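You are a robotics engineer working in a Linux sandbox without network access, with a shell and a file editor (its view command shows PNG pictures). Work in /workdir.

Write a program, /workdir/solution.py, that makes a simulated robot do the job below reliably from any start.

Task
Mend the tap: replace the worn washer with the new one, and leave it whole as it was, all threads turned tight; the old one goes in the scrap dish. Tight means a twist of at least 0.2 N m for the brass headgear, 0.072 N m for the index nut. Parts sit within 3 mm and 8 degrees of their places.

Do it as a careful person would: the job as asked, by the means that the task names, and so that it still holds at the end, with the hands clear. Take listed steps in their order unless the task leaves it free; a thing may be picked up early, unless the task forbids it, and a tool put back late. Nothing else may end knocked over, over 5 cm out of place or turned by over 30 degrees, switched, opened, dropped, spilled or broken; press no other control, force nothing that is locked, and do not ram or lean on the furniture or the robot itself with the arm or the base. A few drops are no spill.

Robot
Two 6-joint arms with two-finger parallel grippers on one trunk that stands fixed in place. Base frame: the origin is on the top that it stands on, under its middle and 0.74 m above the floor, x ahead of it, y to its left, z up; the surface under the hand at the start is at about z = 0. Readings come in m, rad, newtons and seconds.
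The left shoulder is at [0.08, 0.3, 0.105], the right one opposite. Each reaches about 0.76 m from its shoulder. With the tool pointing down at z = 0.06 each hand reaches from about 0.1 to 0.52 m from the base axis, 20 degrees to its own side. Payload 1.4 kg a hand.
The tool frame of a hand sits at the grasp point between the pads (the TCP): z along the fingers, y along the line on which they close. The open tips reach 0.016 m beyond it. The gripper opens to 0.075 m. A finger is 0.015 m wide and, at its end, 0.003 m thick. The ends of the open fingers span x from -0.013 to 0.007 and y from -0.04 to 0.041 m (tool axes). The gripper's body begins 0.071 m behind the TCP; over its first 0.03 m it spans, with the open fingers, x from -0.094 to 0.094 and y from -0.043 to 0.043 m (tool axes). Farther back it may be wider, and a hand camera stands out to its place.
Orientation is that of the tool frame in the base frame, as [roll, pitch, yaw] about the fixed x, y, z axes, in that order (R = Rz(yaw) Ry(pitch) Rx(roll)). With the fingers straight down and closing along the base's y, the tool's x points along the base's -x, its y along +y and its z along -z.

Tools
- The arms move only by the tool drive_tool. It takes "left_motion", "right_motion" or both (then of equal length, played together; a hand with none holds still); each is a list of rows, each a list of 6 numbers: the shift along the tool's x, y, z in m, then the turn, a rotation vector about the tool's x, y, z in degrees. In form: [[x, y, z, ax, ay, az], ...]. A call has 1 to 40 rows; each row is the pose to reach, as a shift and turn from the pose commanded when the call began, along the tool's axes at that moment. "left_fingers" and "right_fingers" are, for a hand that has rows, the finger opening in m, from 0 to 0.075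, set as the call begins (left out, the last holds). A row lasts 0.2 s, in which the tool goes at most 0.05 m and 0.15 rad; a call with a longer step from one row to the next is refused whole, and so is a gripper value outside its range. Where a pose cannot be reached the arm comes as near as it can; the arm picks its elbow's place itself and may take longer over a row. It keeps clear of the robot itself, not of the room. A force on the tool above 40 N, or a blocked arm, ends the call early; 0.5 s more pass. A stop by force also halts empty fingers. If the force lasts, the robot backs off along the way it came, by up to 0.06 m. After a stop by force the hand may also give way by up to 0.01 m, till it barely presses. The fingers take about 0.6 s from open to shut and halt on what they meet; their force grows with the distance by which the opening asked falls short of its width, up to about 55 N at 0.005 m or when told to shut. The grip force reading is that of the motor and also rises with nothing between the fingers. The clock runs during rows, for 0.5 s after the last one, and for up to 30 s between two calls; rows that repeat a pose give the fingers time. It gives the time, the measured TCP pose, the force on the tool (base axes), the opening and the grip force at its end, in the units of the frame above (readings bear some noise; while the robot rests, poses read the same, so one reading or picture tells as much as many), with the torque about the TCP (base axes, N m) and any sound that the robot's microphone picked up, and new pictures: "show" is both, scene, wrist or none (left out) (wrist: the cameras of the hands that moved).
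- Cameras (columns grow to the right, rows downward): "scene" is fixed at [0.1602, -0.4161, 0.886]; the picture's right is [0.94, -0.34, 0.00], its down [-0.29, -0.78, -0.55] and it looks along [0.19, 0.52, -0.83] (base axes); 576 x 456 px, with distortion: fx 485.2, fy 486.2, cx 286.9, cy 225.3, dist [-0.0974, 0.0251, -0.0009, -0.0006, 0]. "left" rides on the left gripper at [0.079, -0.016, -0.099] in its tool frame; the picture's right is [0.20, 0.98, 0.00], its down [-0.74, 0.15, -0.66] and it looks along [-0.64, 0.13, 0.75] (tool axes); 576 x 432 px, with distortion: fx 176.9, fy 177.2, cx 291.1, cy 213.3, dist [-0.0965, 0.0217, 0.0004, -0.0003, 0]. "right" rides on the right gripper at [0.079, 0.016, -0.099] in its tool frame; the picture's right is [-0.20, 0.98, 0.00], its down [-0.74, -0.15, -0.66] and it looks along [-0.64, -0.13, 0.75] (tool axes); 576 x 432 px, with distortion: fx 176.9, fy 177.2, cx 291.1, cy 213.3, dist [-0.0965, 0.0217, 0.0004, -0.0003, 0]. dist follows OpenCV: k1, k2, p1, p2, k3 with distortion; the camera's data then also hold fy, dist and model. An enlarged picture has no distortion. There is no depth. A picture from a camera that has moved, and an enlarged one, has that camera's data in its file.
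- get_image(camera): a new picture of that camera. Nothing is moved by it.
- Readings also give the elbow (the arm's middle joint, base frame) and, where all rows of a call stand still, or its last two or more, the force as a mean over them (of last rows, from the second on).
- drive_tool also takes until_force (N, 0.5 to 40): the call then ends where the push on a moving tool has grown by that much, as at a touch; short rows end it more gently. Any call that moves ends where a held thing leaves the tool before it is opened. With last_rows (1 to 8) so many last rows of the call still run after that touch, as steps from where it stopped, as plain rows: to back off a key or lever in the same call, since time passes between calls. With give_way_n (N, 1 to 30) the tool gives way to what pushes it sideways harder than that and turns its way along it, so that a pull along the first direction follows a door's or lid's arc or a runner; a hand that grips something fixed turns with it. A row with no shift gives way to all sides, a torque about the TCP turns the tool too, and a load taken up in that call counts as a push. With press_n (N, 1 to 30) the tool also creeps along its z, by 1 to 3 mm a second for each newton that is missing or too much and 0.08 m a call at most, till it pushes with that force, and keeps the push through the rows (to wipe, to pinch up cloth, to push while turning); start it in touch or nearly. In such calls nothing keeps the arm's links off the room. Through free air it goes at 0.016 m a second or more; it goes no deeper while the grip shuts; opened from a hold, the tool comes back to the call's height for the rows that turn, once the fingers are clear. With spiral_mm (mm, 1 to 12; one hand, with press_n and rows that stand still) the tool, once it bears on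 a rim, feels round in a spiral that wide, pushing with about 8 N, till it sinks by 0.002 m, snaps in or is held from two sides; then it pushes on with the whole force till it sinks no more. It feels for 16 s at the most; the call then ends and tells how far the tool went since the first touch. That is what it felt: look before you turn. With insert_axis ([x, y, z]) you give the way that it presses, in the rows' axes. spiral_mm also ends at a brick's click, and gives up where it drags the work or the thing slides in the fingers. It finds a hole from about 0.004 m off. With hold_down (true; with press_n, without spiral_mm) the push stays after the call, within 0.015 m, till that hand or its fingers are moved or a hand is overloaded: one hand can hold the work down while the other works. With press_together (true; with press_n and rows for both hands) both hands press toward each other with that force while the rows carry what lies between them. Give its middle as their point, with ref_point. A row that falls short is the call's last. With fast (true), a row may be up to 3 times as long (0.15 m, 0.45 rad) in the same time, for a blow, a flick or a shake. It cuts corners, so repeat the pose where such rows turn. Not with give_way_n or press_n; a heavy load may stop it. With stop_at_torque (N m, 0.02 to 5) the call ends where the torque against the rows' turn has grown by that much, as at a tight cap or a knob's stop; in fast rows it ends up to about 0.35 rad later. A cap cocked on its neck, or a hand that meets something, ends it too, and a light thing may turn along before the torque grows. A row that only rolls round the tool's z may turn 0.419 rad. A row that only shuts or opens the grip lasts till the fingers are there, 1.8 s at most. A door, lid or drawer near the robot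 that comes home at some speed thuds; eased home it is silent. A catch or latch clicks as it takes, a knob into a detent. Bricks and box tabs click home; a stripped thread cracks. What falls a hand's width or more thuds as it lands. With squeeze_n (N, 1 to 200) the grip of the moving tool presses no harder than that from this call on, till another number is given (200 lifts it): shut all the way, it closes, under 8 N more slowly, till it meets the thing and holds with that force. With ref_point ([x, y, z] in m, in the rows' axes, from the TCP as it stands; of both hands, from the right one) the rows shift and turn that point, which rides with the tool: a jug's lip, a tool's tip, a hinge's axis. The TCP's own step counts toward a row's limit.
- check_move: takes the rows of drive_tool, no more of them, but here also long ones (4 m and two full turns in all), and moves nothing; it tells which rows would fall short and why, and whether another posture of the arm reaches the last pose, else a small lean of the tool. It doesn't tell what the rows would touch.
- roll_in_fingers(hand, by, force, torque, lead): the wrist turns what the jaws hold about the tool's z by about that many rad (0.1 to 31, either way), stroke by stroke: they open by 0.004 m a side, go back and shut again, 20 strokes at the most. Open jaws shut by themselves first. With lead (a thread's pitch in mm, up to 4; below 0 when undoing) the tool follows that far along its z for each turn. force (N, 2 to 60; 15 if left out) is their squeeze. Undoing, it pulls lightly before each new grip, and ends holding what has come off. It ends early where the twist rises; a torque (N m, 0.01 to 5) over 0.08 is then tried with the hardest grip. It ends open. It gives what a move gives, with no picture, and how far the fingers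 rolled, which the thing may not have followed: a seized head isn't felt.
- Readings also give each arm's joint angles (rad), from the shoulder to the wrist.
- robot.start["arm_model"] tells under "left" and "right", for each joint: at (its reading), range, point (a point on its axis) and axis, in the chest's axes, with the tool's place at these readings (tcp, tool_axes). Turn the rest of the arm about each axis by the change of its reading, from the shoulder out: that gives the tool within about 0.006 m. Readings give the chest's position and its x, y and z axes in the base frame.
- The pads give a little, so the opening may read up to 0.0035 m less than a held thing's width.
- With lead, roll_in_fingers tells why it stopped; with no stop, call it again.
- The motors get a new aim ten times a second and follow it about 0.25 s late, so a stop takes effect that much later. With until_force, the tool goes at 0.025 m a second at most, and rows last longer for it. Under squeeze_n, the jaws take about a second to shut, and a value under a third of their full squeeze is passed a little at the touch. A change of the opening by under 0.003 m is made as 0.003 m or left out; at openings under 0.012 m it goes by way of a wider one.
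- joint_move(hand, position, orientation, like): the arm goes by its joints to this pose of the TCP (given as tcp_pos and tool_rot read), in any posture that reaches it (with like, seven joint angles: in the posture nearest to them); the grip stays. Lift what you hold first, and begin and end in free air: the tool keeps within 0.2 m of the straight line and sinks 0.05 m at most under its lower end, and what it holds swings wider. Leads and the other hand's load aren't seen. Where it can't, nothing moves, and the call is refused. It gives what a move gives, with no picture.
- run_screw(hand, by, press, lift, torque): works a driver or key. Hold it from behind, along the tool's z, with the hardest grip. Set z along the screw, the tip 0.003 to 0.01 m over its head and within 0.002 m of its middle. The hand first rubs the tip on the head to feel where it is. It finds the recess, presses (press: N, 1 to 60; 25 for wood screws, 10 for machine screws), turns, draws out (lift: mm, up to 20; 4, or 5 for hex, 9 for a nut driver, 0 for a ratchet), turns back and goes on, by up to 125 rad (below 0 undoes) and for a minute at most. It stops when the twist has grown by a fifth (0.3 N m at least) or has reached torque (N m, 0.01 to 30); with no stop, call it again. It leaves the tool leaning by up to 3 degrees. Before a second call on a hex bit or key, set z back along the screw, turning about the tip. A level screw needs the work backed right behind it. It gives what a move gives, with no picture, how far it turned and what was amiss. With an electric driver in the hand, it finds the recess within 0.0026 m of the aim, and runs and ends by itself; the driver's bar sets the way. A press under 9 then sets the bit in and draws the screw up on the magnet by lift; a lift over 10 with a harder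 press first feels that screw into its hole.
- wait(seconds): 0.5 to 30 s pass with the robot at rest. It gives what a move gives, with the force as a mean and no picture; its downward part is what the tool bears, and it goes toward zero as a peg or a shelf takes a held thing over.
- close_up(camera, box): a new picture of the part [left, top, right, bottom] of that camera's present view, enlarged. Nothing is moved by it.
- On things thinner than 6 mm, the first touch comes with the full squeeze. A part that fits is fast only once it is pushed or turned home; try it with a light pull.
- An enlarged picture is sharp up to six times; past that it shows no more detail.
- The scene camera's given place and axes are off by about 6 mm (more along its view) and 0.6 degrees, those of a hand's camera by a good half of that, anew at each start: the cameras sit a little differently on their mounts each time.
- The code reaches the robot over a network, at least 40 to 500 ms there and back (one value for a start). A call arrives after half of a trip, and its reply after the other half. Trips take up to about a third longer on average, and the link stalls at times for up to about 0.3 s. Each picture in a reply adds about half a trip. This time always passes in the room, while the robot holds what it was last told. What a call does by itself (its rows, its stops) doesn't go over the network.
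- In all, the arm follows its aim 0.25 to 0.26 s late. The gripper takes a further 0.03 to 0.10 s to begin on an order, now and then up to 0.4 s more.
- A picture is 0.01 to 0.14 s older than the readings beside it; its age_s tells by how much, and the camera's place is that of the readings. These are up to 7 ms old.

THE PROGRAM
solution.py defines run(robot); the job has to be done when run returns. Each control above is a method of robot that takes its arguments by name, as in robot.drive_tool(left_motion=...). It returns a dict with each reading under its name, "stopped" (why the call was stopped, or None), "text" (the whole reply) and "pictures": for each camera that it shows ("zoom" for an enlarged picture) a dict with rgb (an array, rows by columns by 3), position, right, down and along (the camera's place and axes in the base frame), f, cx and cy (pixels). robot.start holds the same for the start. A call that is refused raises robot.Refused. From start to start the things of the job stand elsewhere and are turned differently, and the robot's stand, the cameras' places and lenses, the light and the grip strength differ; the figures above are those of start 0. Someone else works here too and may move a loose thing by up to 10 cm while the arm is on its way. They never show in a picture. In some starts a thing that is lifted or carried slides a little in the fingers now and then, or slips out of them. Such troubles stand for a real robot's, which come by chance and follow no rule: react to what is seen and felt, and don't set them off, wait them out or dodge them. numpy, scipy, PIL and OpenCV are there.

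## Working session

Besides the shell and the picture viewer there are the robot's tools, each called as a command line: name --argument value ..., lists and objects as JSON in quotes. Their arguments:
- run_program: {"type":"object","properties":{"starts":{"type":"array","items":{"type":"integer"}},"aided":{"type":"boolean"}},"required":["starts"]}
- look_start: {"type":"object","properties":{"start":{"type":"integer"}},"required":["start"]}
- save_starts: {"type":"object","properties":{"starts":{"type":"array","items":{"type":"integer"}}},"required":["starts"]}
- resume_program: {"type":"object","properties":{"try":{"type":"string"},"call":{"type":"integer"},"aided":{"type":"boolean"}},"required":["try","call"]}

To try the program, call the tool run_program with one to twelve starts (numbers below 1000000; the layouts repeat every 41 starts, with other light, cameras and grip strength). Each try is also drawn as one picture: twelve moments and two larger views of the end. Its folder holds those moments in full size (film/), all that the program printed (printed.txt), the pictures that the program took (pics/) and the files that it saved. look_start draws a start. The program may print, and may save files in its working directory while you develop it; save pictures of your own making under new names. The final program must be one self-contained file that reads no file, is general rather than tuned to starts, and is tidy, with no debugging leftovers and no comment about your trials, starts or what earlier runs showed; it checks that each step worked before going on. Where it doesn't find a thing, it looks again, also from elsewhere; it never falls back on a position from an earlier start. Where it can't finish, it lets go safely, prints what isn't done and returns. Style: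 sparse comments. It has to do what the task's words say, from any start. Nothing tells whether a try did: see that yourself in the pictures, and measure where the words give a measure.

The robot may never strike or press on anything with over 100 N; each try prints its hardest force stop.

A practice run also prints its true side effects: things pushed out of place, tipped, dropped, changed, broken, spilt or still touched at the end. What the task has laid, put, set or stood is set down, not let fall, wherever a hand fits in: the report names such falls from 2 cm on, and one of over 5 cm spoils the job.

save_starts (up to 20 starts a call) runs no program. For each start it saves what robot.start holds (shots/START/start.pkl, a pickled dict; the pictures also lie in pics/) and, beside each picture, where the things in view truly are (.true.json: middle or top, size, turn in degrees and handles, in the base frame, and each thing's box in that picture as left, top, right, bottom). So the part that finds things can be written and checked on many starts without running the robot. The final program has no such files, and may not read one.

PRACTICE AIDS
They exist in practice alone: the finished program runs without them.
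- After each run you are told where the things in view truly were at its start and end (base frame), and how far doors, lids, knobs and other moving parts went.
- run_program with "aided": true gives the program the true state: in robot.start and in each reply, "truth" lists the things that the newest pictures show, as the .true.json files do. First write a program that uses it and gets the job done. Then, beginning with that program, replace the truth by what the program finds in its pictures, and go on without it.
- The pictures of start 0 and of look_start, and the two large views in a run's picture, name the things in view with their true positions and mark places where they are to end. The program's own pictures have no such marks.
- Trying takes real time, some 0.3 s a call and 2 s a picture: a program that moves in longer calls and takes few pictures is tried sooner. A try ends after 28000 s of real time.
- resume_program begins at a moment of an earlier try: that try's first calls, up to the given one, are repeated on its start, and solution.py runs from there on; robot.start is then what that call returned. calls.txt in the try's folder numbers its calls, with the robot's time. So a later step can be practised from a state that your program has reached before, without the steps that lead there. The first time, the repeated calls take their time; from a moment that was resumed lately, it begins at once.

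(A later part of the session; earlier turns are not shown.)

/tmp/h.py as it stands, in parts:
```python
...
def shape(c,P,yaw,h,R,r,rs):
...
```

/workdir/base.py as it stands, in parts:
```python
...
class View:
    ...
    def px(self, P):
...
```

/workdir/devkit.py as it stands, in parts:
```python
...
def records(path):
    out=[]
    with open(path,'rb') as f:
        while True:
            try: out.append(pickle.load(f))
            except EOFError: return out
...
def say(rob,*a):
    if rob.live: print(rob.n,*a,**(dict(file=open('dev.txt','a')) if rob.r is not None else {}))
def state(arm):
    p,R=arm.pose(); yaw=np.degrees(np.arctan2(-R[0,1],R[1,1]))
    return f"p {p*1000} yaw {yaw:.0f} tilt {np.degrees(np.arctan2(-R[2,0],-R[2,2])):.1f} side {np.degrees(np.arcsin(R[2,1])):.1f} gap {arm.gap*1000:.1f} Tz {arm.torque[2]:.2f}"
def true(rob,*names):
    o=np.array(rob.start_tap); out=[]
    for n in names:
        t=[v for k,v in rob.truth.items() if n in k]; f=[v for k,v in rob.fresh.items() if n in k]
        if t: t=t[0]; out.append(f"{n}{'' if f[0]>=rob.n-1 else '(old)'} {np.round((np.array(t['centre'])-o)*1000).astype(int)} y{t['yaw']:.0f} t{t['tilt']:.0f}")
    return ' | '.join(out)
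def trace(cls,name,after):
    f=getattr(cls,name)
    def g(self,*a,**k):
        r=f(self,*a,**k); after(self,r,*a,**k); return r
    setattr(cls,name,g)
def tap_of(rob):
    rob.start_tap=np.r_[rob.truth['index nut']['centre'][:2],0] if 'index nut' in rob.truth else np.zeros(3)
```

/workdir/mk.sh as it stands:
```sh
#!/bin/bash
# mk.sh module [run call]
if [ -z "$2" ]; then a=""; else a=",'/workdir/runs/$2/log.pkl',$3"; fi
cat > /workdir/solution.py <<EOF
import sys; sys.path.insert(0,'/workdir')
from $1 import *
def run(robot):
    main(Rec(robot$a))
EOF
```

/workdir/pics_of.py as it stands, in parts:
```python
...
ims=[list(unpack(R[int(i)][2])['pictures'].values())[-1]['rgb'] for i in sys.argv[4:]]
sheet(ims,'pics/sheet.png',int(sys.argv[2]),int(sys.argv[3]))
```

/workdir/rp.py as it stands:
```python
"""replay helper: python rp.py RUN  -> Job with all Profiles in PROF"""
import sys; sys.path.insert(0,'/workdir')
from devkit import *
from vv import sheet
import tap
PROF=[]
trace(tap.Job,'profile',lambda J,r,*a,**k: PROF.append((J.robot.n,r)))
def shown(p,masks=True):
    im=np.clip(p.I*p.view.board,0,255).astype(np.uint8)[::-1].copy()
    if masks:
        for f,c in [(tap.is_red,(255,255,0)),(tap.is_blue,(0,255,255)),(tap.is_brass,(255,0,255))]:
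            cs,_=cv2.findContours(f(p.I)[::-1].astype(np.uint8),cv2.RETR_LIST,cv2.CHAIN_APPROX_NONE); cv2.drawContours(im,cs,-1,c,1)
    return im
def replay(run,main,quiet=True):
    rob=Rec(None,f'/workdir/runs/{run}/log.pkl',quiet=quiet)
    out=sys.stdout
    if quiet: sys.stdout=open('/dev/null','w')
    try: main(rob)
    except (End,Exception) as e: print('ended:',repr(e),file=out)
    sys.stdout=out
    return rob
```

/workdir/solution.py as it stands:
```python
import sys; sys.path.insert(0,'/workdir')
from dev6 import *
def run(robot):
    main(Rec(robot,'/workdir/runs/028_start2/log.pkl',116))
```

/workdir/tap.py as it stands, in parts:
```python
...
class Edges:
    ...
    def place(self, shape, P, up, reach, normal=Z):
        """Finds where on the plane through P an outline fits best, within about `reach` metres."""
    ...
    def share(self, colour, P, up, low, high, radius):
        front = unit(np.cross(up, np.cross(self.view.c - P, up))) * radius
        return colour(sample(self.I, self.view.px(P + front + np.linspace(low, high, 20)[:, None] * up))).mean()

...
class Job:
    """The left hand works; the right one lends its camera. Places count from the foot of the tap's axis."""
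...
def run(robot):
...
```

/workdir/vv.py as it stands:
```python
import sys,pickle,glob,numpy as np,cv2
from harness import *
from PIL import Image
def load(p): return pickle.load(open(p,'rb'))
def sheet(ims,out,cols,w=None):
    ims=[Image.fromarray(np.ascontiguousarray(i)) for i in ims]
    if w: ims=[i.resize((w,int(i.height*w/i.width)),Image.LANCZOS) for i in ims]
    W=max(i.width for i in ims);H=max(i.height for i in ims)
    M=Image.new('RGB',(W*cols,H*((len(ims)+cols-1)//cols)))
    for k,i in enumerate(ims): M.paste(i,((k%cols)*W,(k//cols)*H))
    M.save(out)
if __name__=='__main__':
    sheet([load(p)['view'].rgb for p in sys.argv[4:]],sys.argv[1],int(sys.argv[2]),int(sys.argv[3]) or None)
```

```bash
cd /workdir && cat > dev.py <<'EOF'
from devkit import *
from tap import *
import tap
S=lambda J,*a: say(J.robot,*a)
KEY={'top of the tap':'headgear','new washer':'new','worn washer':'worn'}
def sc(o): return np.round(np.array(getattr(o,'scores',[]),float)*100)
def pose(r): return r if not r else f'{r[0]*1000} up {np.round(r[1]*100)}'
trace(Job,'look',lambda J,v,*a: S(J,'look',state(J.hand)))
trace(Job,'gauge_top',lambda J,r: S(J,'gauge',r,state(J.hand),'point',J.hand.point*1000,f'lean {np.degrees(J.lean):.1f}',true(J.robot,'headgear')))
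trace(Job,'gauge_washer',lambda J,r: S(J,'gauge',r,sc(J),state(J.hand),'point',J.hand.point*1000,f'lean {np.degrees(J.lean):.1f}',true(J.robot,KEY[J.hand.held.name])))
trace(Job,'reach',lambda J,r,P,*a,**k: S(J,'reach',None if r is None else r*1000,state(J.hand)))
trace(Job,'grip',lambda J,r,*a,**k: S(J,'grip',r,state(J.hand),J.hand.reply['left_grasp_force']))
trace(Job,'sink',lambda J,r,z: S(J,'sink',round(z,4),r,state(J.hand)))
trace(Job,'stance',lambda J,r,P,*a: S(J,'stance',P*1000,np.degrees(r)))
trace(Job,'find_top',lambda J,r,P: S(J,'top',r[0] is not None and (r[0]*1000,round(np.degrees(r[1]))),sc(J),true(J.robot,'headgear','handle','nut')))
trace(Job,'confirm',lambda J,r,part,*a: S(J,'confirm',part.name,pose(r),sc(J),true(J.robot,KEY[part.name])))
trace(Job,'spot',lambda J,r,part,*a: S(J,'spot',part.name,pose(r),sc(J),true(J.robot,KEY[part.name])))
trace(Job,'turn',lambda J,r,*a,**k: k and S(J,'turn',state(J.hand)))
trace(Job,'nut_height',lambda J,r,*a: S(J,'nut',r and round(r*1000,1),true(J.robot,'headgear','handle','nut')))
trace(Job,'seated',lambda J,r,part: S(J,'seated',part.name,r,true(J.robot,KEY[part.name])))
trace(Job,'pull',lambda J,r,y,a: S(J,'pull',round(np.degrees(y)),round(np.degrees(a)),r,true(J.robot,'headgear','handle','nut')))
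trace(Job,'set_down',lambda J,r,P,*a: S(J,'set down',P*1000,state(J.hand)))
trace(Job,'take_lying',lambda J,r,*a: S(J,'take_lying',r and np.degrees(r),state(J.hand)))
JOB=[]
trace(Profile,'stem',lambda p,r,part,top: JOB and S(JOB[-1],'stem',part.name,top,r,np.round(np.array(p.scores)*[100,100,1000,1000,1000],1)))
trace(Job,'__init__',lambda J,r,rob: JOB.append(J))
_let_go=Job.let_go
def let_go(J,gap):
    if J.hand.held and J.hand.gap<0.003:
        S(J,'!! LOST',J.hand.held.name,state(J.hand)); print('LOST',J.hand.held.name,'at call',J.robot.n)
    _let_go(J,gap)
Job.let_go=let_go
for n in ['find_tap','find_fingertips','watch','stand_back','unscrew','park_top','top_parked','draw_worn','scrap_worn','worn_scrapped','fetch','seat_washer','washer_seated','seat_top','top_seated','screw_in','run_home','tighten','right_top','right_washer']:
    trace(Job,n,lambda J,r,*a,n=n: S(J,'==',n,r,f"t {J.robot.last.get('t',0):.0f}"))
def main(rob):
    tap_of(rob)
    tap.run(rob)
    S(JOB[-1],'END',true(rob,'headgear','handle','nut','new','worn','seal','dish'))
EOF
./mk.sh dev && python -c "import dev" && cat > t_find.py <<'EOF'
import sys; sys.path.insert(0,'/workdir')
from devkit import *
from tap import *
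import time
R=records('runs/029_start2/log.pkl')
for i in list(range(172,190))+list(range(250,len(R))):
    n,k,r=R[i]
    print(i,n,{a:b for a,b in k.items() if 'motion' not in a},list(r['pictures']),[ (t['name'],np.round(np.array(t['centre'])*1000),round(t['yaw']),round(t['tilt'])) for t in r.get('truth') or [] if 'new' in t['name'] or 'nut' in t['name'] or 'headgear' in t['name']])
EOF
python t_find.py
```

```text
172 drive_tool {} [] [('new washer', array([442.,  -3.,  29.]), -88, 0), ('index nut', array([419., 255., 103.]), -11, 0)]
173 drive_tool {'left_fingers': 0.0, 'squeeze_n': 25} [] [('new washer', array([442.,  -3.,  29.]), -88, 0), ('index nut', array([419., 255., 103.]), -11, 0)]
174 drive_tool {} [] [('new washer', array([375.,  48.,  60.]), -88, 3), ('index nut', array([419., 255., 103.]), -11, 0)]
175 drive_tool {'left_fingers': 0.03} [] [('new washer', array([416.,  30.,  16.]), -119, 100), ('index nut', array([419., 255., 103.]), -11, 0)]
176 drive_tool {} [] [('new washer', array([416.,  30.,  16.]), -119, 100), ('index nut', array([419., 255., 103.]), -11, 0)]
177 get_image {'camera': 'left'} ['left'] [('new washer', array([416.,  30.,  16.]), -119, 100), ('brass headgear', array([419., 255.,  64.]), -14, 0), ('index nut', array([419., 255., 103.]), -11, 0)]
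178 drive_tool {} [] [('new washer', array([416.,  30.,  16.]), -119, 100), ('brass headgear', array([419., 255.,  64.]), -14, 0), ('index nut', array([419., 255., 103.]), -11, 0)]
179 get_image {'camera': 'left'} ['left'] [('new washer', array([416.,  30.,  16.]), -119, 100), ('index nut', array([419., 255., 103.]), -11, 0)]
180 close_up {'camera': 'left', 'box': [250, 71, 346, 143]} ['zoom'] [('new washer', array([416.,  30.,  16.]), -119, 100), ('index nut', array([419., 255., 103.]), -11, 0)]
181 drive_tool {} [] [('new washer', array([416.,  30.,  16.]), -119, 100), ('index nut', array([419., 255., 103.]), -11, 0)]
182 get_image {'camera': 'left'} ['left'] [('new washer', array([416.,  30.,  16.]), -119, 100), ('index nut', array([419., 255., 103.]), -11, 0)]
183 close_up {'camera': 'left', 'box': [314, 62, 410, 134]} ['zoom'] [('new washer', array([416.,  30.,  16.]), -119, 100), ('index nut', array([419., 255., 103.]), -11, 0)]
184 drive_tool {} [] [('new washer', array([416.,  30.,  16.]), -119, 100), ('index nut', array([419., 255., 103.]), -11, 0)]
185 get_image {'camera': 'left'} ['left'] [('new washer', array([416.,  30.,  16.]), -119, 100), ('brass headgear', array([419., 255.,  64.]), -14, 0), ('index nut', array([419., 255., 103.]), -11, 0)]
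186 close_up {'camera': 'left', 'box': [226, 105, 322, 177]} ['zoom'] [('new washer', array([416.,  30.,  16.]), -119, 100), ('brass headgear', array([419., 255.,  64.]), -14, 0), ('index nut', array([419., 255., 103.]), -11, 0)]
187 drive_tool {} [] [('new washer', array([416.,  30.,  16.]), -119, 100), ('brass headgear', array([419., 255.,  64.]), -14, 0), ('index nut', array([419., 255., 103.]), -11, 0)]
188 drive_tool {'left_fingers': 0.034} [] [('new washer', array([416.,  30.,  16.]), -119, 100), ('brass headgear', array([419., 255.,  64.]), -14, 0), ('index nut', array([419., 255., 103.]), -11, 0)]
189 get_image {'camera': 'left'} ['left'] [('new washer', array([416.,  30.,  16.]), -119, 100), ('index nut', array([419., 255., 103.]), -11, 0)]
250 drive_tool {} [] [('new washer', array([416.,  30.,  16.]), -119, 100), ('brass headgear', array([415., 254., 103.]), -14, 2), ('index nut', array([416., 255., 142.]), -11, 2)]
251 drive_tool {'left_fingers': 0.034} [] [('new washer', array([416.,  30.,  16.]), -119, 100), ('brass headgear', array([368., 261.,  43.]), 114, 85), ('index nut', array([334., 242.,  47.]), 114, 85)]
252 drive_tool {} [] [('new washer', array([416.,  30.,  16.]), -119, 100), ('brass headgear', array([368., 261.,  43.]), 114, 85), ('index nut', array([334., 242.,  47.]), 114, 85)]
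253 get_image {'camera': 'left'} ['left'] [('new washer', array([416.,  30.,  16.]), -119, 100), ('brass headgear', array([368., 261.,  43.]), 114, 85), ('index nut', array([334., 242.,  47.]), 114, 85)]
254 drive_tool {} [] [('new washer', array([416.,  30.,  16.]), -119, 100), ('brass headgear', array([368., 261.,  43.]), 114, 85), ('index nut', array([334., 242.,  47.]), 114, 85)]
255 get_image {'camera': 'left'} ['left'] [('new washer', array([416.,  30.,  16.]), -119, 100), ('brass headgear', array([368., 261.,  43.]), 114, 85), ('index nut', array([334., 242.,  47.]), 114, 85)]
256 close_up {'camera': 'left', 'box': [250, 81, 346, 153]} ['zoom'] [('new washer', array([416.,  30.,  16.]), -119, 100), ('brass headgear', array([368., 261.,  43.]), 114, 85), ('index nut', array([334., 242.,  47.]), 114, 85)]
257 drive_tool {} [] [('new washer', array([416.,  30.,  16.]), -119, 100), ('brass headgear', array([368., 261.,  43.]), 114, 85), ('index nut', array([334., 242.,  47.]), 114, 85)]
258 get_image {'camera': 'left'} ['left'] [('new washer', array([416.,  30.,  16.]), -119, 100), ('brass headgear', array([368., 261.,  43.]), 114, 85), ('index nut', array([334., 242.,  47.]), 114, 85)]
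259 close_up {'camera': 'left', 'box': [300, 104, 396, 176]} ['zoom'] [('new washer', array([416.,  30.,  16.]), -119, 100), ('index nut', array([334., 242.,  47.]), 114, 85)]
260 drive_tool {} [] [('new washer', array([416.,  30.,  16.]), -119, 100), ('index nut', array([334., 242.,  47.]), 114, 85)]
261 get_image {'camera': 'left'} ['left'] [('new washer', array([416.,  30.,  16.]), -119, 100), ('index nut', array([334., 242.,  47.]), 114, 85)]
262 close_up {'camera': 'left', 'box': [199, 102, 295, 174]} ['zoom'] [('new washer', array([416.,  30.,  16.]), -119, 100), ('brass headgear', array([368., 261.,  43.]), 114, 85), ('index nut', array([334., 242.,  47.]), 114, 85)]
263 get_image {'camera': 'scene'} ['scene'] [('new washer', array([416.,  30.,  16.]), -119, 100), ('brass headgear', array([368., 261.,  43.]), 114, 85), ('index nut', array([334., 242.,  47.]), 114, 85)]
264 get_image {'camera': 'left'} ['left'] [('new washer', array([416.,  30.,  16.]), -119, 100), ('brass headgear', array([368., 261.,  43.]), 114, 85), ('index nut', array([334., 242.,  47.]), 114, 85)]
```

run_program --starts '[3,17]' --aided true

```text
start 3: the program ran to its end; ended at 618 s after 300 calls; force stops 0; side effects: none; picture: runs/030_start3/film.png
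truly, at the start (base frame, m): new washer middle [0.365, 0.022, 0.029], turned -56.0 degrees; brass headgear middle [0.375, 0.15, 0.1], turned -90.0 degrees; chrome shroud middle [0.375, 0.15, 0.086], turned -90.0 degrees; cross handle middle [0.375, 0.15, 0.121], turned -90.0 degrees; marker ring middle [0.375, 0.15, 0.129], turned -90.0 degrees; index nut middle [0.375, 0.15, 0.139], turned -90.0 degrees; tap scrap top [0.375, 0.325, 0.013], turned -90.0 degrees; red shorts middle [0.412, -0.245, 0.033], its own corners (two of the hem, then the upper outer ends) [[0.363, -0.234, 0.001], [0.369, -0.352, 0.001], [0.478, -0.364, 0.004], [0.504, -0.216, 0.003]], the middle of its top edge [0.433, -0.321, 0.001], 18% lying open; scrap dish middle [0.375, 0.325, 0.02], turned -90.0 degrees; spare tap body middle [0.358, 0.15, 0.039], turned -90.0 degrees; tap mending board middle [0.345, 0.15, 0.005], turned -90.0 degrees; tap leaflet middle [0.671, 0.204, 0.133], turned -84.0 degrees; teal t-shirt middle [0.419, 0.575, 0.035], its own corners (two of the hem, then the upper outer ends) [[0.338, 0.58, 0.002], [0.414, 0.598, 0.001], [0.435, 0.477, 0.001], [0.358, 0.648, 0.003]], the middle of its top edge [0.511, 0.522, 0.002], 17% lying open; tea towel middle [0.722, -0.211, 0.191], its own corners [[0.856, -0.2, 0.088], [0.611, -0.2, 0.066], [0.593, -0.222, 0.082], [0.833, -0.216, 0.065]], 10% lying open
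truly, at the end (base frame, m): brass headgear middle [0.375, 0.15, 0.1], turned -67.0 degrees; chrome shroud middle [0.375, 0.15, 0.086], turned -66.0 degrees; cross handle middle [0.375, 0.15, 0.121], turned -89.0 degrees; marker ring middle [0.375, 0.15, 0.129], turned -89.0 degrees; index nut middle [0.375, 0.15, 0.139], turned -124.0 degrees; worn washer middle [0.374, 0.324, 0.033], turned -59.0 degrees; tap scrap top [0.375, 0.325, 0.013], turned -90.0 degrees; spare tap body middle [0.358, 0.15, 0.039], turned -90.0 degrees; tap mending board middle [0.345, 0.15, 0.005], turned -90.0 degrees; scrap dish middle [0.375, 0.325, 0.02], turned -90.0 degrees; red shorts middle [0.412, -0.245, 0.033], its own corners (two of the hem, then the upper outer ends) [[0.363, -0.234, 0.001], [0.369, -0.352, 0.001], [0.478, -0.364, 0.004], [0.504, -0.216, 0.003]], the middle of its top edge [0.433, -0.321, 0.001], 18% lying open; tap leaflet middle [0.671, 0.204, 0.133], turned -84.0 degrees; tea towel middle [0.722, -0.211, 0.191], its own corners [[0.856, -0.2, 0.088], [0.611, -0.2, 0.066], [0.593, -0.222, 0.082], [0.833, -0.216, 0.065]], 10% lying open

start 17: the program ran to its end; ended at 254 s after 114 calls; force stops 0; side effects: none; picture: runs/030_start17/film.png
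truly, at the start (base frame, m): new washer middle [0.419, -0.112, 0.029], turned -112.0 degrees; brass headgear middle [0.375, 0.1, 0.1], turned -90.0 degrees; chrome shroud middle [0.375, 0.1, 0.086], turned -90.0 degrees; cross handle middle [0.375, 0.1, 0.121], turned -90.0 degrees; marker ring middle [0.375, 0.1, 0.129], turned -90.0 degrees; index nut middle [0.375, 0.1, 0.139], turned -90.0 degrees; tap scrap top [0.375, 0.275, 0.013], turned -90.0 degrees; red shorts middle [0.411, -0.294, 0.033], its own corners (two of the hem, then the upper outer ends) [[0.363, -0.284, 0.001], [0.369, -0.402, 0.001], [0.478, -0.414, 0.005], [0.504, -0.266, 0.003]], the middle of its top edge [0.433, -0.371, 0.001], 18% lying open; scrap dish middle [0.375, 0.275, 0.02], turned -90.0 degrees; spare tap body middle [0.358, 0.1, 0.039], turned -90.0 degrees; tap mending board middle [0.345, 0.1, 0.005], turned -90.0 degrees; teal t-shirt middle [0.419, 0.525, 0.035], its own corners (two of the hem, then the upper outer ends) [[0.338, 0.53, 0.002], [0.414, 0.548, 0.001], [0.435, 0.427, 0.001], [0.358, 0.598, 0.003]], the middle of its top edge [0.511, 0.472, 0.002], 17% lying open; tea towel middle [0.723, -0.258, 0.191], its own corners [[0.857, -0.249, 0.087], [0.611, -0.246, 0.066], [0.593, -0.27, 0.082], [0.835, -0.264, 0.065]], 10% lying open; tap leaflet middle [0.69, 0.113, 0.133], turned -79.0 degrees
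truly, at the end (base frame, m): new washer middle [0.419, -0.112, 0.029], turned -112.0 degrees; fibre seal middle [0.375, 0.1, 0.069], turned -90.0 degrees; brass headgear middle [0.418, 0.156, 0.064], turned -18.0 degrees; chrome shroud middle [0.418, 0.156, 0.051], turned -18.0 degrees; cross handle middle [0.418, 0.156, 0.085], turned -16.0 degrees; marker ring middle [0.418, 0.156, 0.093], turned -16.0 degrees; index nut middle [0.418, 0.156, 0.103], turned -14.0 degrees; worn washer middle [0.376, 0.274, 0.033], turned -61.0 degrees; tap scrap top [0.375, 0.275, 0.013], turned -90.0 degrees; spare tap body middle [0.358, 0.1, 0.039], turned -90.0 degrees; tap mending board middle [0.345, 0.1, 0.005], turned -90.0 degrees; red shorts middle [0.411, -0.294, 0.033], its own corners (two of the hem, then the upper outer ends) [[0.363, -0.284, 0.001], [0.369, -0.402, 0.001], [0.478, -0.414, 0.004], [0.504, -0.266, 0.003]], the middle of its top edge [0.433, -0.371, 0.001], 18% lying open; scrap dish middle [0.375, 0.275, 0.02], turned -90.0 degrees; tap leaflet middle [0.69, 0.113, 0.133], turned -79.0 degrees; tea towel middle [0.723, -0.258, 0.191], its own corners [[0.857, -0.249, 0.087], [0.611, -0.246, 0.066], [0.593, -0.27, 0.082], [0.835, -0.264, 0.065]], 10% lying open
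Stopped, as a place is out of reach. Not done: fit the new washer; screw the top back in; tighten both threads
```

```bash
cd /workdir && cut -c1-260 runs/030_start3/dev.txt | grep -v ' turn \| grip True\| look ' | head -120; echo; cut -c1-260 runs/030_start17/dev.txt | tail -22
```

```text
6 == find_tap None t 0
11 == find_fingertips None t 21
14 == watch None t 28
26 reach [  0.    0.  135.8] p [ -0.1  -0.5 135.6] yaw -76 tilt 15.2 side -0.5 gap 32.3 Tz 0.01
80 gauge True p [ 0.6 -0.9 73.4] yaw -26 tilt 17.2 side -0.1 gap 18.6 Tz -0.01 point [23.3  0.  91.2] lean 14.8 headgear [ -1   0 114] y-25 t2
81 == unscrew None t 205
82 gauge True p [-0.5  0.9 94.9] yaw -26 tilt 14.6 side -0.1 gap 18.6 Tz 0.00 point [23.2 -0.  90.8] lean 14.3 headgear [  0   1 136] y-25 t1
89 set down [42. 55. 23.] p [ 45.9  54.5 101.6] yaw -15 tilt 14.3 side -0.0 gap 39.4 Tz -0.03
89 == park_top None t 217
91 confirm top of the tap [43.6 55.8 23. ] up [  0.   0. 100.] [19.] headgear [44 58 64] y-14 t0
91 == top_parked True t 0
98 reach [ 0.   0.  75.5] p [ 0.8 -0.1 75.4] yaw -27 tilt 15.3 side -0.4 gap 21.4 Tz -0.01
101 gauge True [36.] p [-1.1  0.4 83.1] yaw -26 tilt 14.6 side -0.2 gap 6.7 Tz -0.05 point [ 8.5  0.  45. ] lean 13.9 worn [ -1   2 103] y-89 t1
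101 == draw_worn None t 0
104 stance [ -0.2 175.   13. ] [ 0.  13.9]
110 set down [ -1.5 174.5  13. ] p [ -0.4 174.9  42.9] yaw 4 tilt 13.7 side -0.1 gap 25.9 Tz 0.02
110 == scrap_worn None t 252
113 spot worn washer [  1.3 174.7   9. ] up [  0.   0. 100.] [24.] worn [ -1 174  33] y-59 t0
113 == worn_scrapped True t 0
115 == stand_back None t 262
119 spot new washer [  -8.9 -127.8    9. ] up [  0.   0. 100.] [34.] new [ -10 -128   29] y-56 t0
119 == stand_back None t 0
119 stance [  -8.9 -127.8   39.5] [ 0. 15.]
124 confirm new washer [  -8.6 -128.1    9. ] up [  0.   0. 100.] [31.] new [ -10 -128   29] y-56 t0
128 reach [  -8.6 -128.1   39.5] p [  -9.1 -127.6   39. ] yaw -43 tilt 14.8 side 0.1 gap 25.9 Tz 0.02
130 == fetch None t 287
135 == watch None t 299
138 gauge True [30.] p [-2.  -2.  87.9] yaw -26 tilt 15.1 side 0.1 gap 7.0 Tz -0.04 point [ 9.3 -0.  45. ] lean 13.6 new [ -2  -2 108] y-39 t0
142 gauge True [29.] p [ 1.  -0.5 77.1] yaw -26 tilt 14.8 side -0.0 gap 7.0 Tz -0.01 point [ 8.9 -0.  44.9] lean 14.8 new [ 2  1 97] y-39 t0
143 sink 0.07 True p [ 0.3  0.1 69.4] yaw -26 tilt 13.4 side -0.0 gap 7.0 Tz -0.01
144 sink 0.064 True p [-0.2  0.4 62.9] yaw -26 tilt 12.4 side -0.0 gap 7.0 Tz 0.05
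146 sink 0.0445 True p [ 0.1  0.2 45.1] yaw -26 tilt 14.5 side -0.2 gap 7.0 Tz -0.02
147 == seat_washer None t 318
149 stem new washer 0.08499999999999999 True [25.2 95.   0.6 -0.2  0.2]
149 stem new washer 0.10099999999999999 False [ 2.7  0.  -0.3  0.1 -3.2]
149 seated new washer True new [ 1  1 65] y-39 t0
149 == washer_seated True t 0
153 spot top of the tap [43.6 56.4 23. ] up [  0.   0. 100.] [18.] headgear [44 58 64] y-14 t0
154 top (array([42.7, 56.7, 23. ]), 78) [19. 15.] headgear [44 58 64] y-14 t0 | handle [44 58 85] y-13 t0 | nut [ 44  58 103] y-11 t0
154 stance [43.6 56.4 99.8] [28. 15.]
159 confirm top of the tap [43.7 57.3 23. ] up [  0.   0. 100.] [18.] headgear [44 58 64] y-14 t0
163 reach [43.7 57.3 99.8] p [43.5 58.  99.5] yaw 13 tilt 14.7 side -0.1 gap 33.9 Tz 0.01
165 == fetch None t 344
169 gauge True p [ 2.2  2.6 97.1] yaw -26 tilt 15.1 side -0.2 gap 18.9 Tz -0.02 point [20.6  0.  91.2] lean 14.7 headgear [  2   2 139] y-53 t1
182 gauge True p [-0.1 -0.3 89.9] yaw -26 tilt 16.0 side -0.2 gap 18.9 Tz -0.01 point [20.5  0.  90.3] lean 14.6 headgear [ -2  -2 131] y-54 t2
193 gauge True p [ 1.6 -0.6 89.2] yaw -26 tilt 16.1 side -0.2 gap 18.9 Tz 0.03 point [20.3  0.  90.5] lean 14.6 headgear [  0  -1 130] y-53 t2
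202 gauge True p [ 0.7 -0.5 89.5] yaw -26 tilt 15.9 side -0.2 gap 18.9 Tz -0.01 point [20.2  0.  90.3] lean 14.5 headgear [ -1  -1 131] y-54 t2
203 sink 0.081 True p [-0.1 -0.7 79.8] yaw -26 tilt 14.2 side -0.3 gap 18.9 Tz 0.00
204 sink 0.076 True p [-0.6 -0.7 76.2] yaw -26 tilt 13.6 side -0.2 gap 18.9 Tz 0.02
205 gauge True p [-0.1 -0.9 76.5] yaw -26 tilt 13.6 side -0.2 gap 18.9 Tz 0.02 point [19.6  0.  90.1] lean 14.8 headgear [  0  -2 118] y-54 t1
207 sink 0.067 True p [ 0.1  0.8 66.1] yaw -26 tilt 11.9 side -0.2 gap 18.9 Tz 0.04
208 sink 0.063 True p [-4.4  2.  64.3] yaw -26 tilt 10.9 side -0.3 gap 18.9 Tz 0.02
209 == seat_top None t 404
210 nut 141.1 headgear [  0   0 105] y-54 t0 | handle [  0   0 126] y-52 t0 | nut [  0   0 144] y-50 t0
210 seated top of the tap True headgear [  0   0 105] y-54 t0
210 == top_seated True t 0
211 nut 141.1 headgear [  0   0 105] y-54 t0 | handle [  0   0 126] y-52 t0 | nut [  0   0 144] y-50 t0
222 reach [  0.    0.  141.1] p [ -0.1  -0.2 141.4] yaw 23 tilt 15.0 side -0.1 gap 31.7 Tz 0.00
260 nut 136.6 headgear [  0   0 101] y127 t0 | handle [  0   0 122] y127 t0 | nut [  0   0 140] y129 t0
260 == screw_in True t 0
261 top (array([-0.1,  0.3, 59. ]), 38) [23. 17.] headgear [  0   0 101] y127 t0 | handle [  0   0 122] y127 t0 | nut [  0   0 140] y129 t0
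266 top (array([-0.2, -0.5, 59. ]), 58) [23. 15.] headgear [  0   0 101] y58 t0 | handle [  0   0 121] y58 t0 | nut [  0   0 139] y60 t0
271 top (array([-0.8,  0.2, 59. ]), 80) [26. 15.] headgear [  0   0 100] y-12 t0 | handle [  0   0 121] y-11 t0 | nut [  0   0 139] y-10 t0
276 top (array([-0.7, -0.5, 59. ]), 29) [26. 15.] headgear [  0   0 100] y-61 t0 | handle [  0   0 121] y-60 t0 | nut [  0   0 139] y-77 t0
281 top (array([-0.8,  0. , 59. ]), 24) [26. 16.] headgear [  0   0 100] y-64 t0 | handle [  0   0 121] y-65 t0 | nut [  0   0 139] y-100 t0
281 == run_home 0.4188790204786391 t 0
289 reach [  0.   0. 121.] p [  0.1   0.6 121.2] yaw 24 tilt 14.9 side -0.3 gap 72.3 Tz -0.01
295 pull 24 24 0.51 headgear [  0   0 100] y-67 t0 | handle [  0   0 121] y-89 t0 | nut [  0   0 139] y-124 t0
296 top (array([ 0.5, -0.2, 59. ]), 2) [22. 17.] headgear [  0   0 100] y-67 t0 | handle [  0   0 121] y-89 t0 | nut [  0   0 139] y-124 t0
296 == tighten None t 0
300 == stand_back None t 617
300 END headgear [  0   0 100] y-67 t0 | handle [  0   0 121] y-89 t0 | nut [  0   0 139] y-124 t0 | new [ 0  0 65] y-40 t0 | worn [ -1 174  33] y-59 t0 | seal [ 0  0 69] y-91 t0 | dish [  0 175  20] y-90 t0

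82 == park_top None t 201
84 confirm top of the tap [42.2 55.5 23. ] up [  0.   0. 100.] [19.] headgear [43 56 64] y-18 t0
84 == top_parked True t 0
87 look p [ 0.  -3.1 95.3] yaw -33 tilt 18.0 side -0.1 gap 21.6 Tz -0.01
90 reach [ 0.   0.  75.5] p [-0.  -0.  75.7] yaw -32 tilt 14.6 side -0.1 gap 21.6 Tz 0.03
91 grip True p [ 0.  -0.  75.7] yaw -32 tilt 14.6 side -0.1 gap 6.8 Tz -0.03 35.5
93 gauge True [36.] p [-0.5  0.8 84.9] yaw -32 tilt 14.7 side -0.1 gap 6.8 Tz -0.01 point [ 7.7 -0.  45.8] lean 13.9 worn [  0   1 105] y-90 t0
93 == draw_worn None t 0
96 look p [ -0.1 101.4 122.2] yaw -17 tilt 14.4 side -0.2 gap 6.8 Tz -0.01
96 stance [ -1.  174.9  13. ] [ 0.  13.9]
99 look p [ -0.6 176.4  53.5] yaw -3 tilt 13.9 side 0.0 gap 6.8 Tz 0.00
102 set down [  0.2 173.6  13. ] p [  1.1 174.1  44.2] yaw -4 tilt 14.1 side 0.0 gap 25.6 Tz -0.01
102 == scrap_worn None t 233
104 look p [  0.7 173.5 133.6] yaw -4 tilt 15.5 side -0.1 gap 25.6 Tz 0.01
105 spot worn washer [  2.4 174.    9. ] up [  0.   0. 100.] [24.] worn [  1 174  33] y-61 t0
105 == worn_scrapped True t 0
107 == stand_back None t 243
110 look p [  -2.3 -105.1  157.5] yaw -44 tilt 16.6 side 0.1 gap 25.6 Tz 0.01
112 spot new washer [  39.2 -204.3   19.3] up [ 63. -76. -17.] [30.] new [  44 -212   29] y-112 t0
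112 == stand_back None t 0
114 == stand_back None t 254
114 END headgear [43 56 64] y-18 t0 | handle [43 56 85] y-16 t0 | nut [ 43  56 103] y-14 t0 | new [  44 -212   29] y-112 t0 | worn(old) [  1 174  33] y-61 t0 | seal [ 0  0 69] y-90 t0 | dish [  0 175  20] y-90 t0
```

```bash
cd /workdir && cat > t1.py <<'EOF'
from rp import *
import dev
from tap import *
LOG=[]
_rec=Edges.recognise
def rec(self,part,poses,reach):
    poses=list(poses)
    res=[(*self.place(part.shape,P,up,reach),up) for P,up in poses]
    LOG.append((dev.JOB[-1].robot.n,self,part,res))
    return _rec(self,part,poses,reach)
Edges.recognise=rec
def draw(e,part,P,up):
    im=e.view.rgb.copy()
    for uv in e.view.px(part.shape(e.view.c,P,up)[0]): cv2.circle(im,(int(uv[0]*16),int(uv[1]*16)),16,(255,0,255),-1,cv2.LINE_AA,4)
    return im
replay('030_start17',dev.main)
ims=[]
for n,e,part,res in LOG:
    if n==112:
        print(n,e.view.c)
        for P,s,up in sorted(res,key=lambda r:-r[1])[:4]+res[:1]: print(P*1000,round(s,3),up*100,e.share(part.colour,P,up,*part.mark))
        for P,s,up in sorted(res,key=lambda r:-r[1])[:1]+res[:1]: ims.append(draw(e,part,P,up))
sheet(ims[:2],'pics/sheet.png',2,576)
EOF
python t1.py
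```

```text
112 [-0.09 -0.05  0.25]
[  39.16 -204.26   19.3 ] 0.299 [ 63.38 -75.53 -16.67] 0.75
[  45.06 -211.13    9.  ] 0.293 [  0.   0. 100.] 0.85
[  71.67 -242.78   19.3 ] 0.156 [-63.38  75.53 -16.67] 0.65
[  40.09 -203.94   19.3 ] 0.116 [ 49.3  -85.39 -16.67] 0.5
[  45.06 -211.13    9.  ] 0.293 [  0.   0. 100.] 0.85
112 [-0.09 -0.05  0.25]
[  39.19 -204.26   19.3 ] 0.3 [ 63.38 -75.53 -16.67] 0.75
[  39.45 -204.     19.3 ] 0.284 [ 60.71 -77.7  -16.67] 0.85
[  38.99 -204.73   19.3 ] 0.271 [ 65.98 -73.28 -16.67] 0.75
[  39.67 -203.57   19.3 ] 0.23 [ 57.96 -79.77 -16.67] 0.9
[  40.32 -203.76   19.3 ] 0.136 [ 52.25 -83.62 -16.67] 0.95
```

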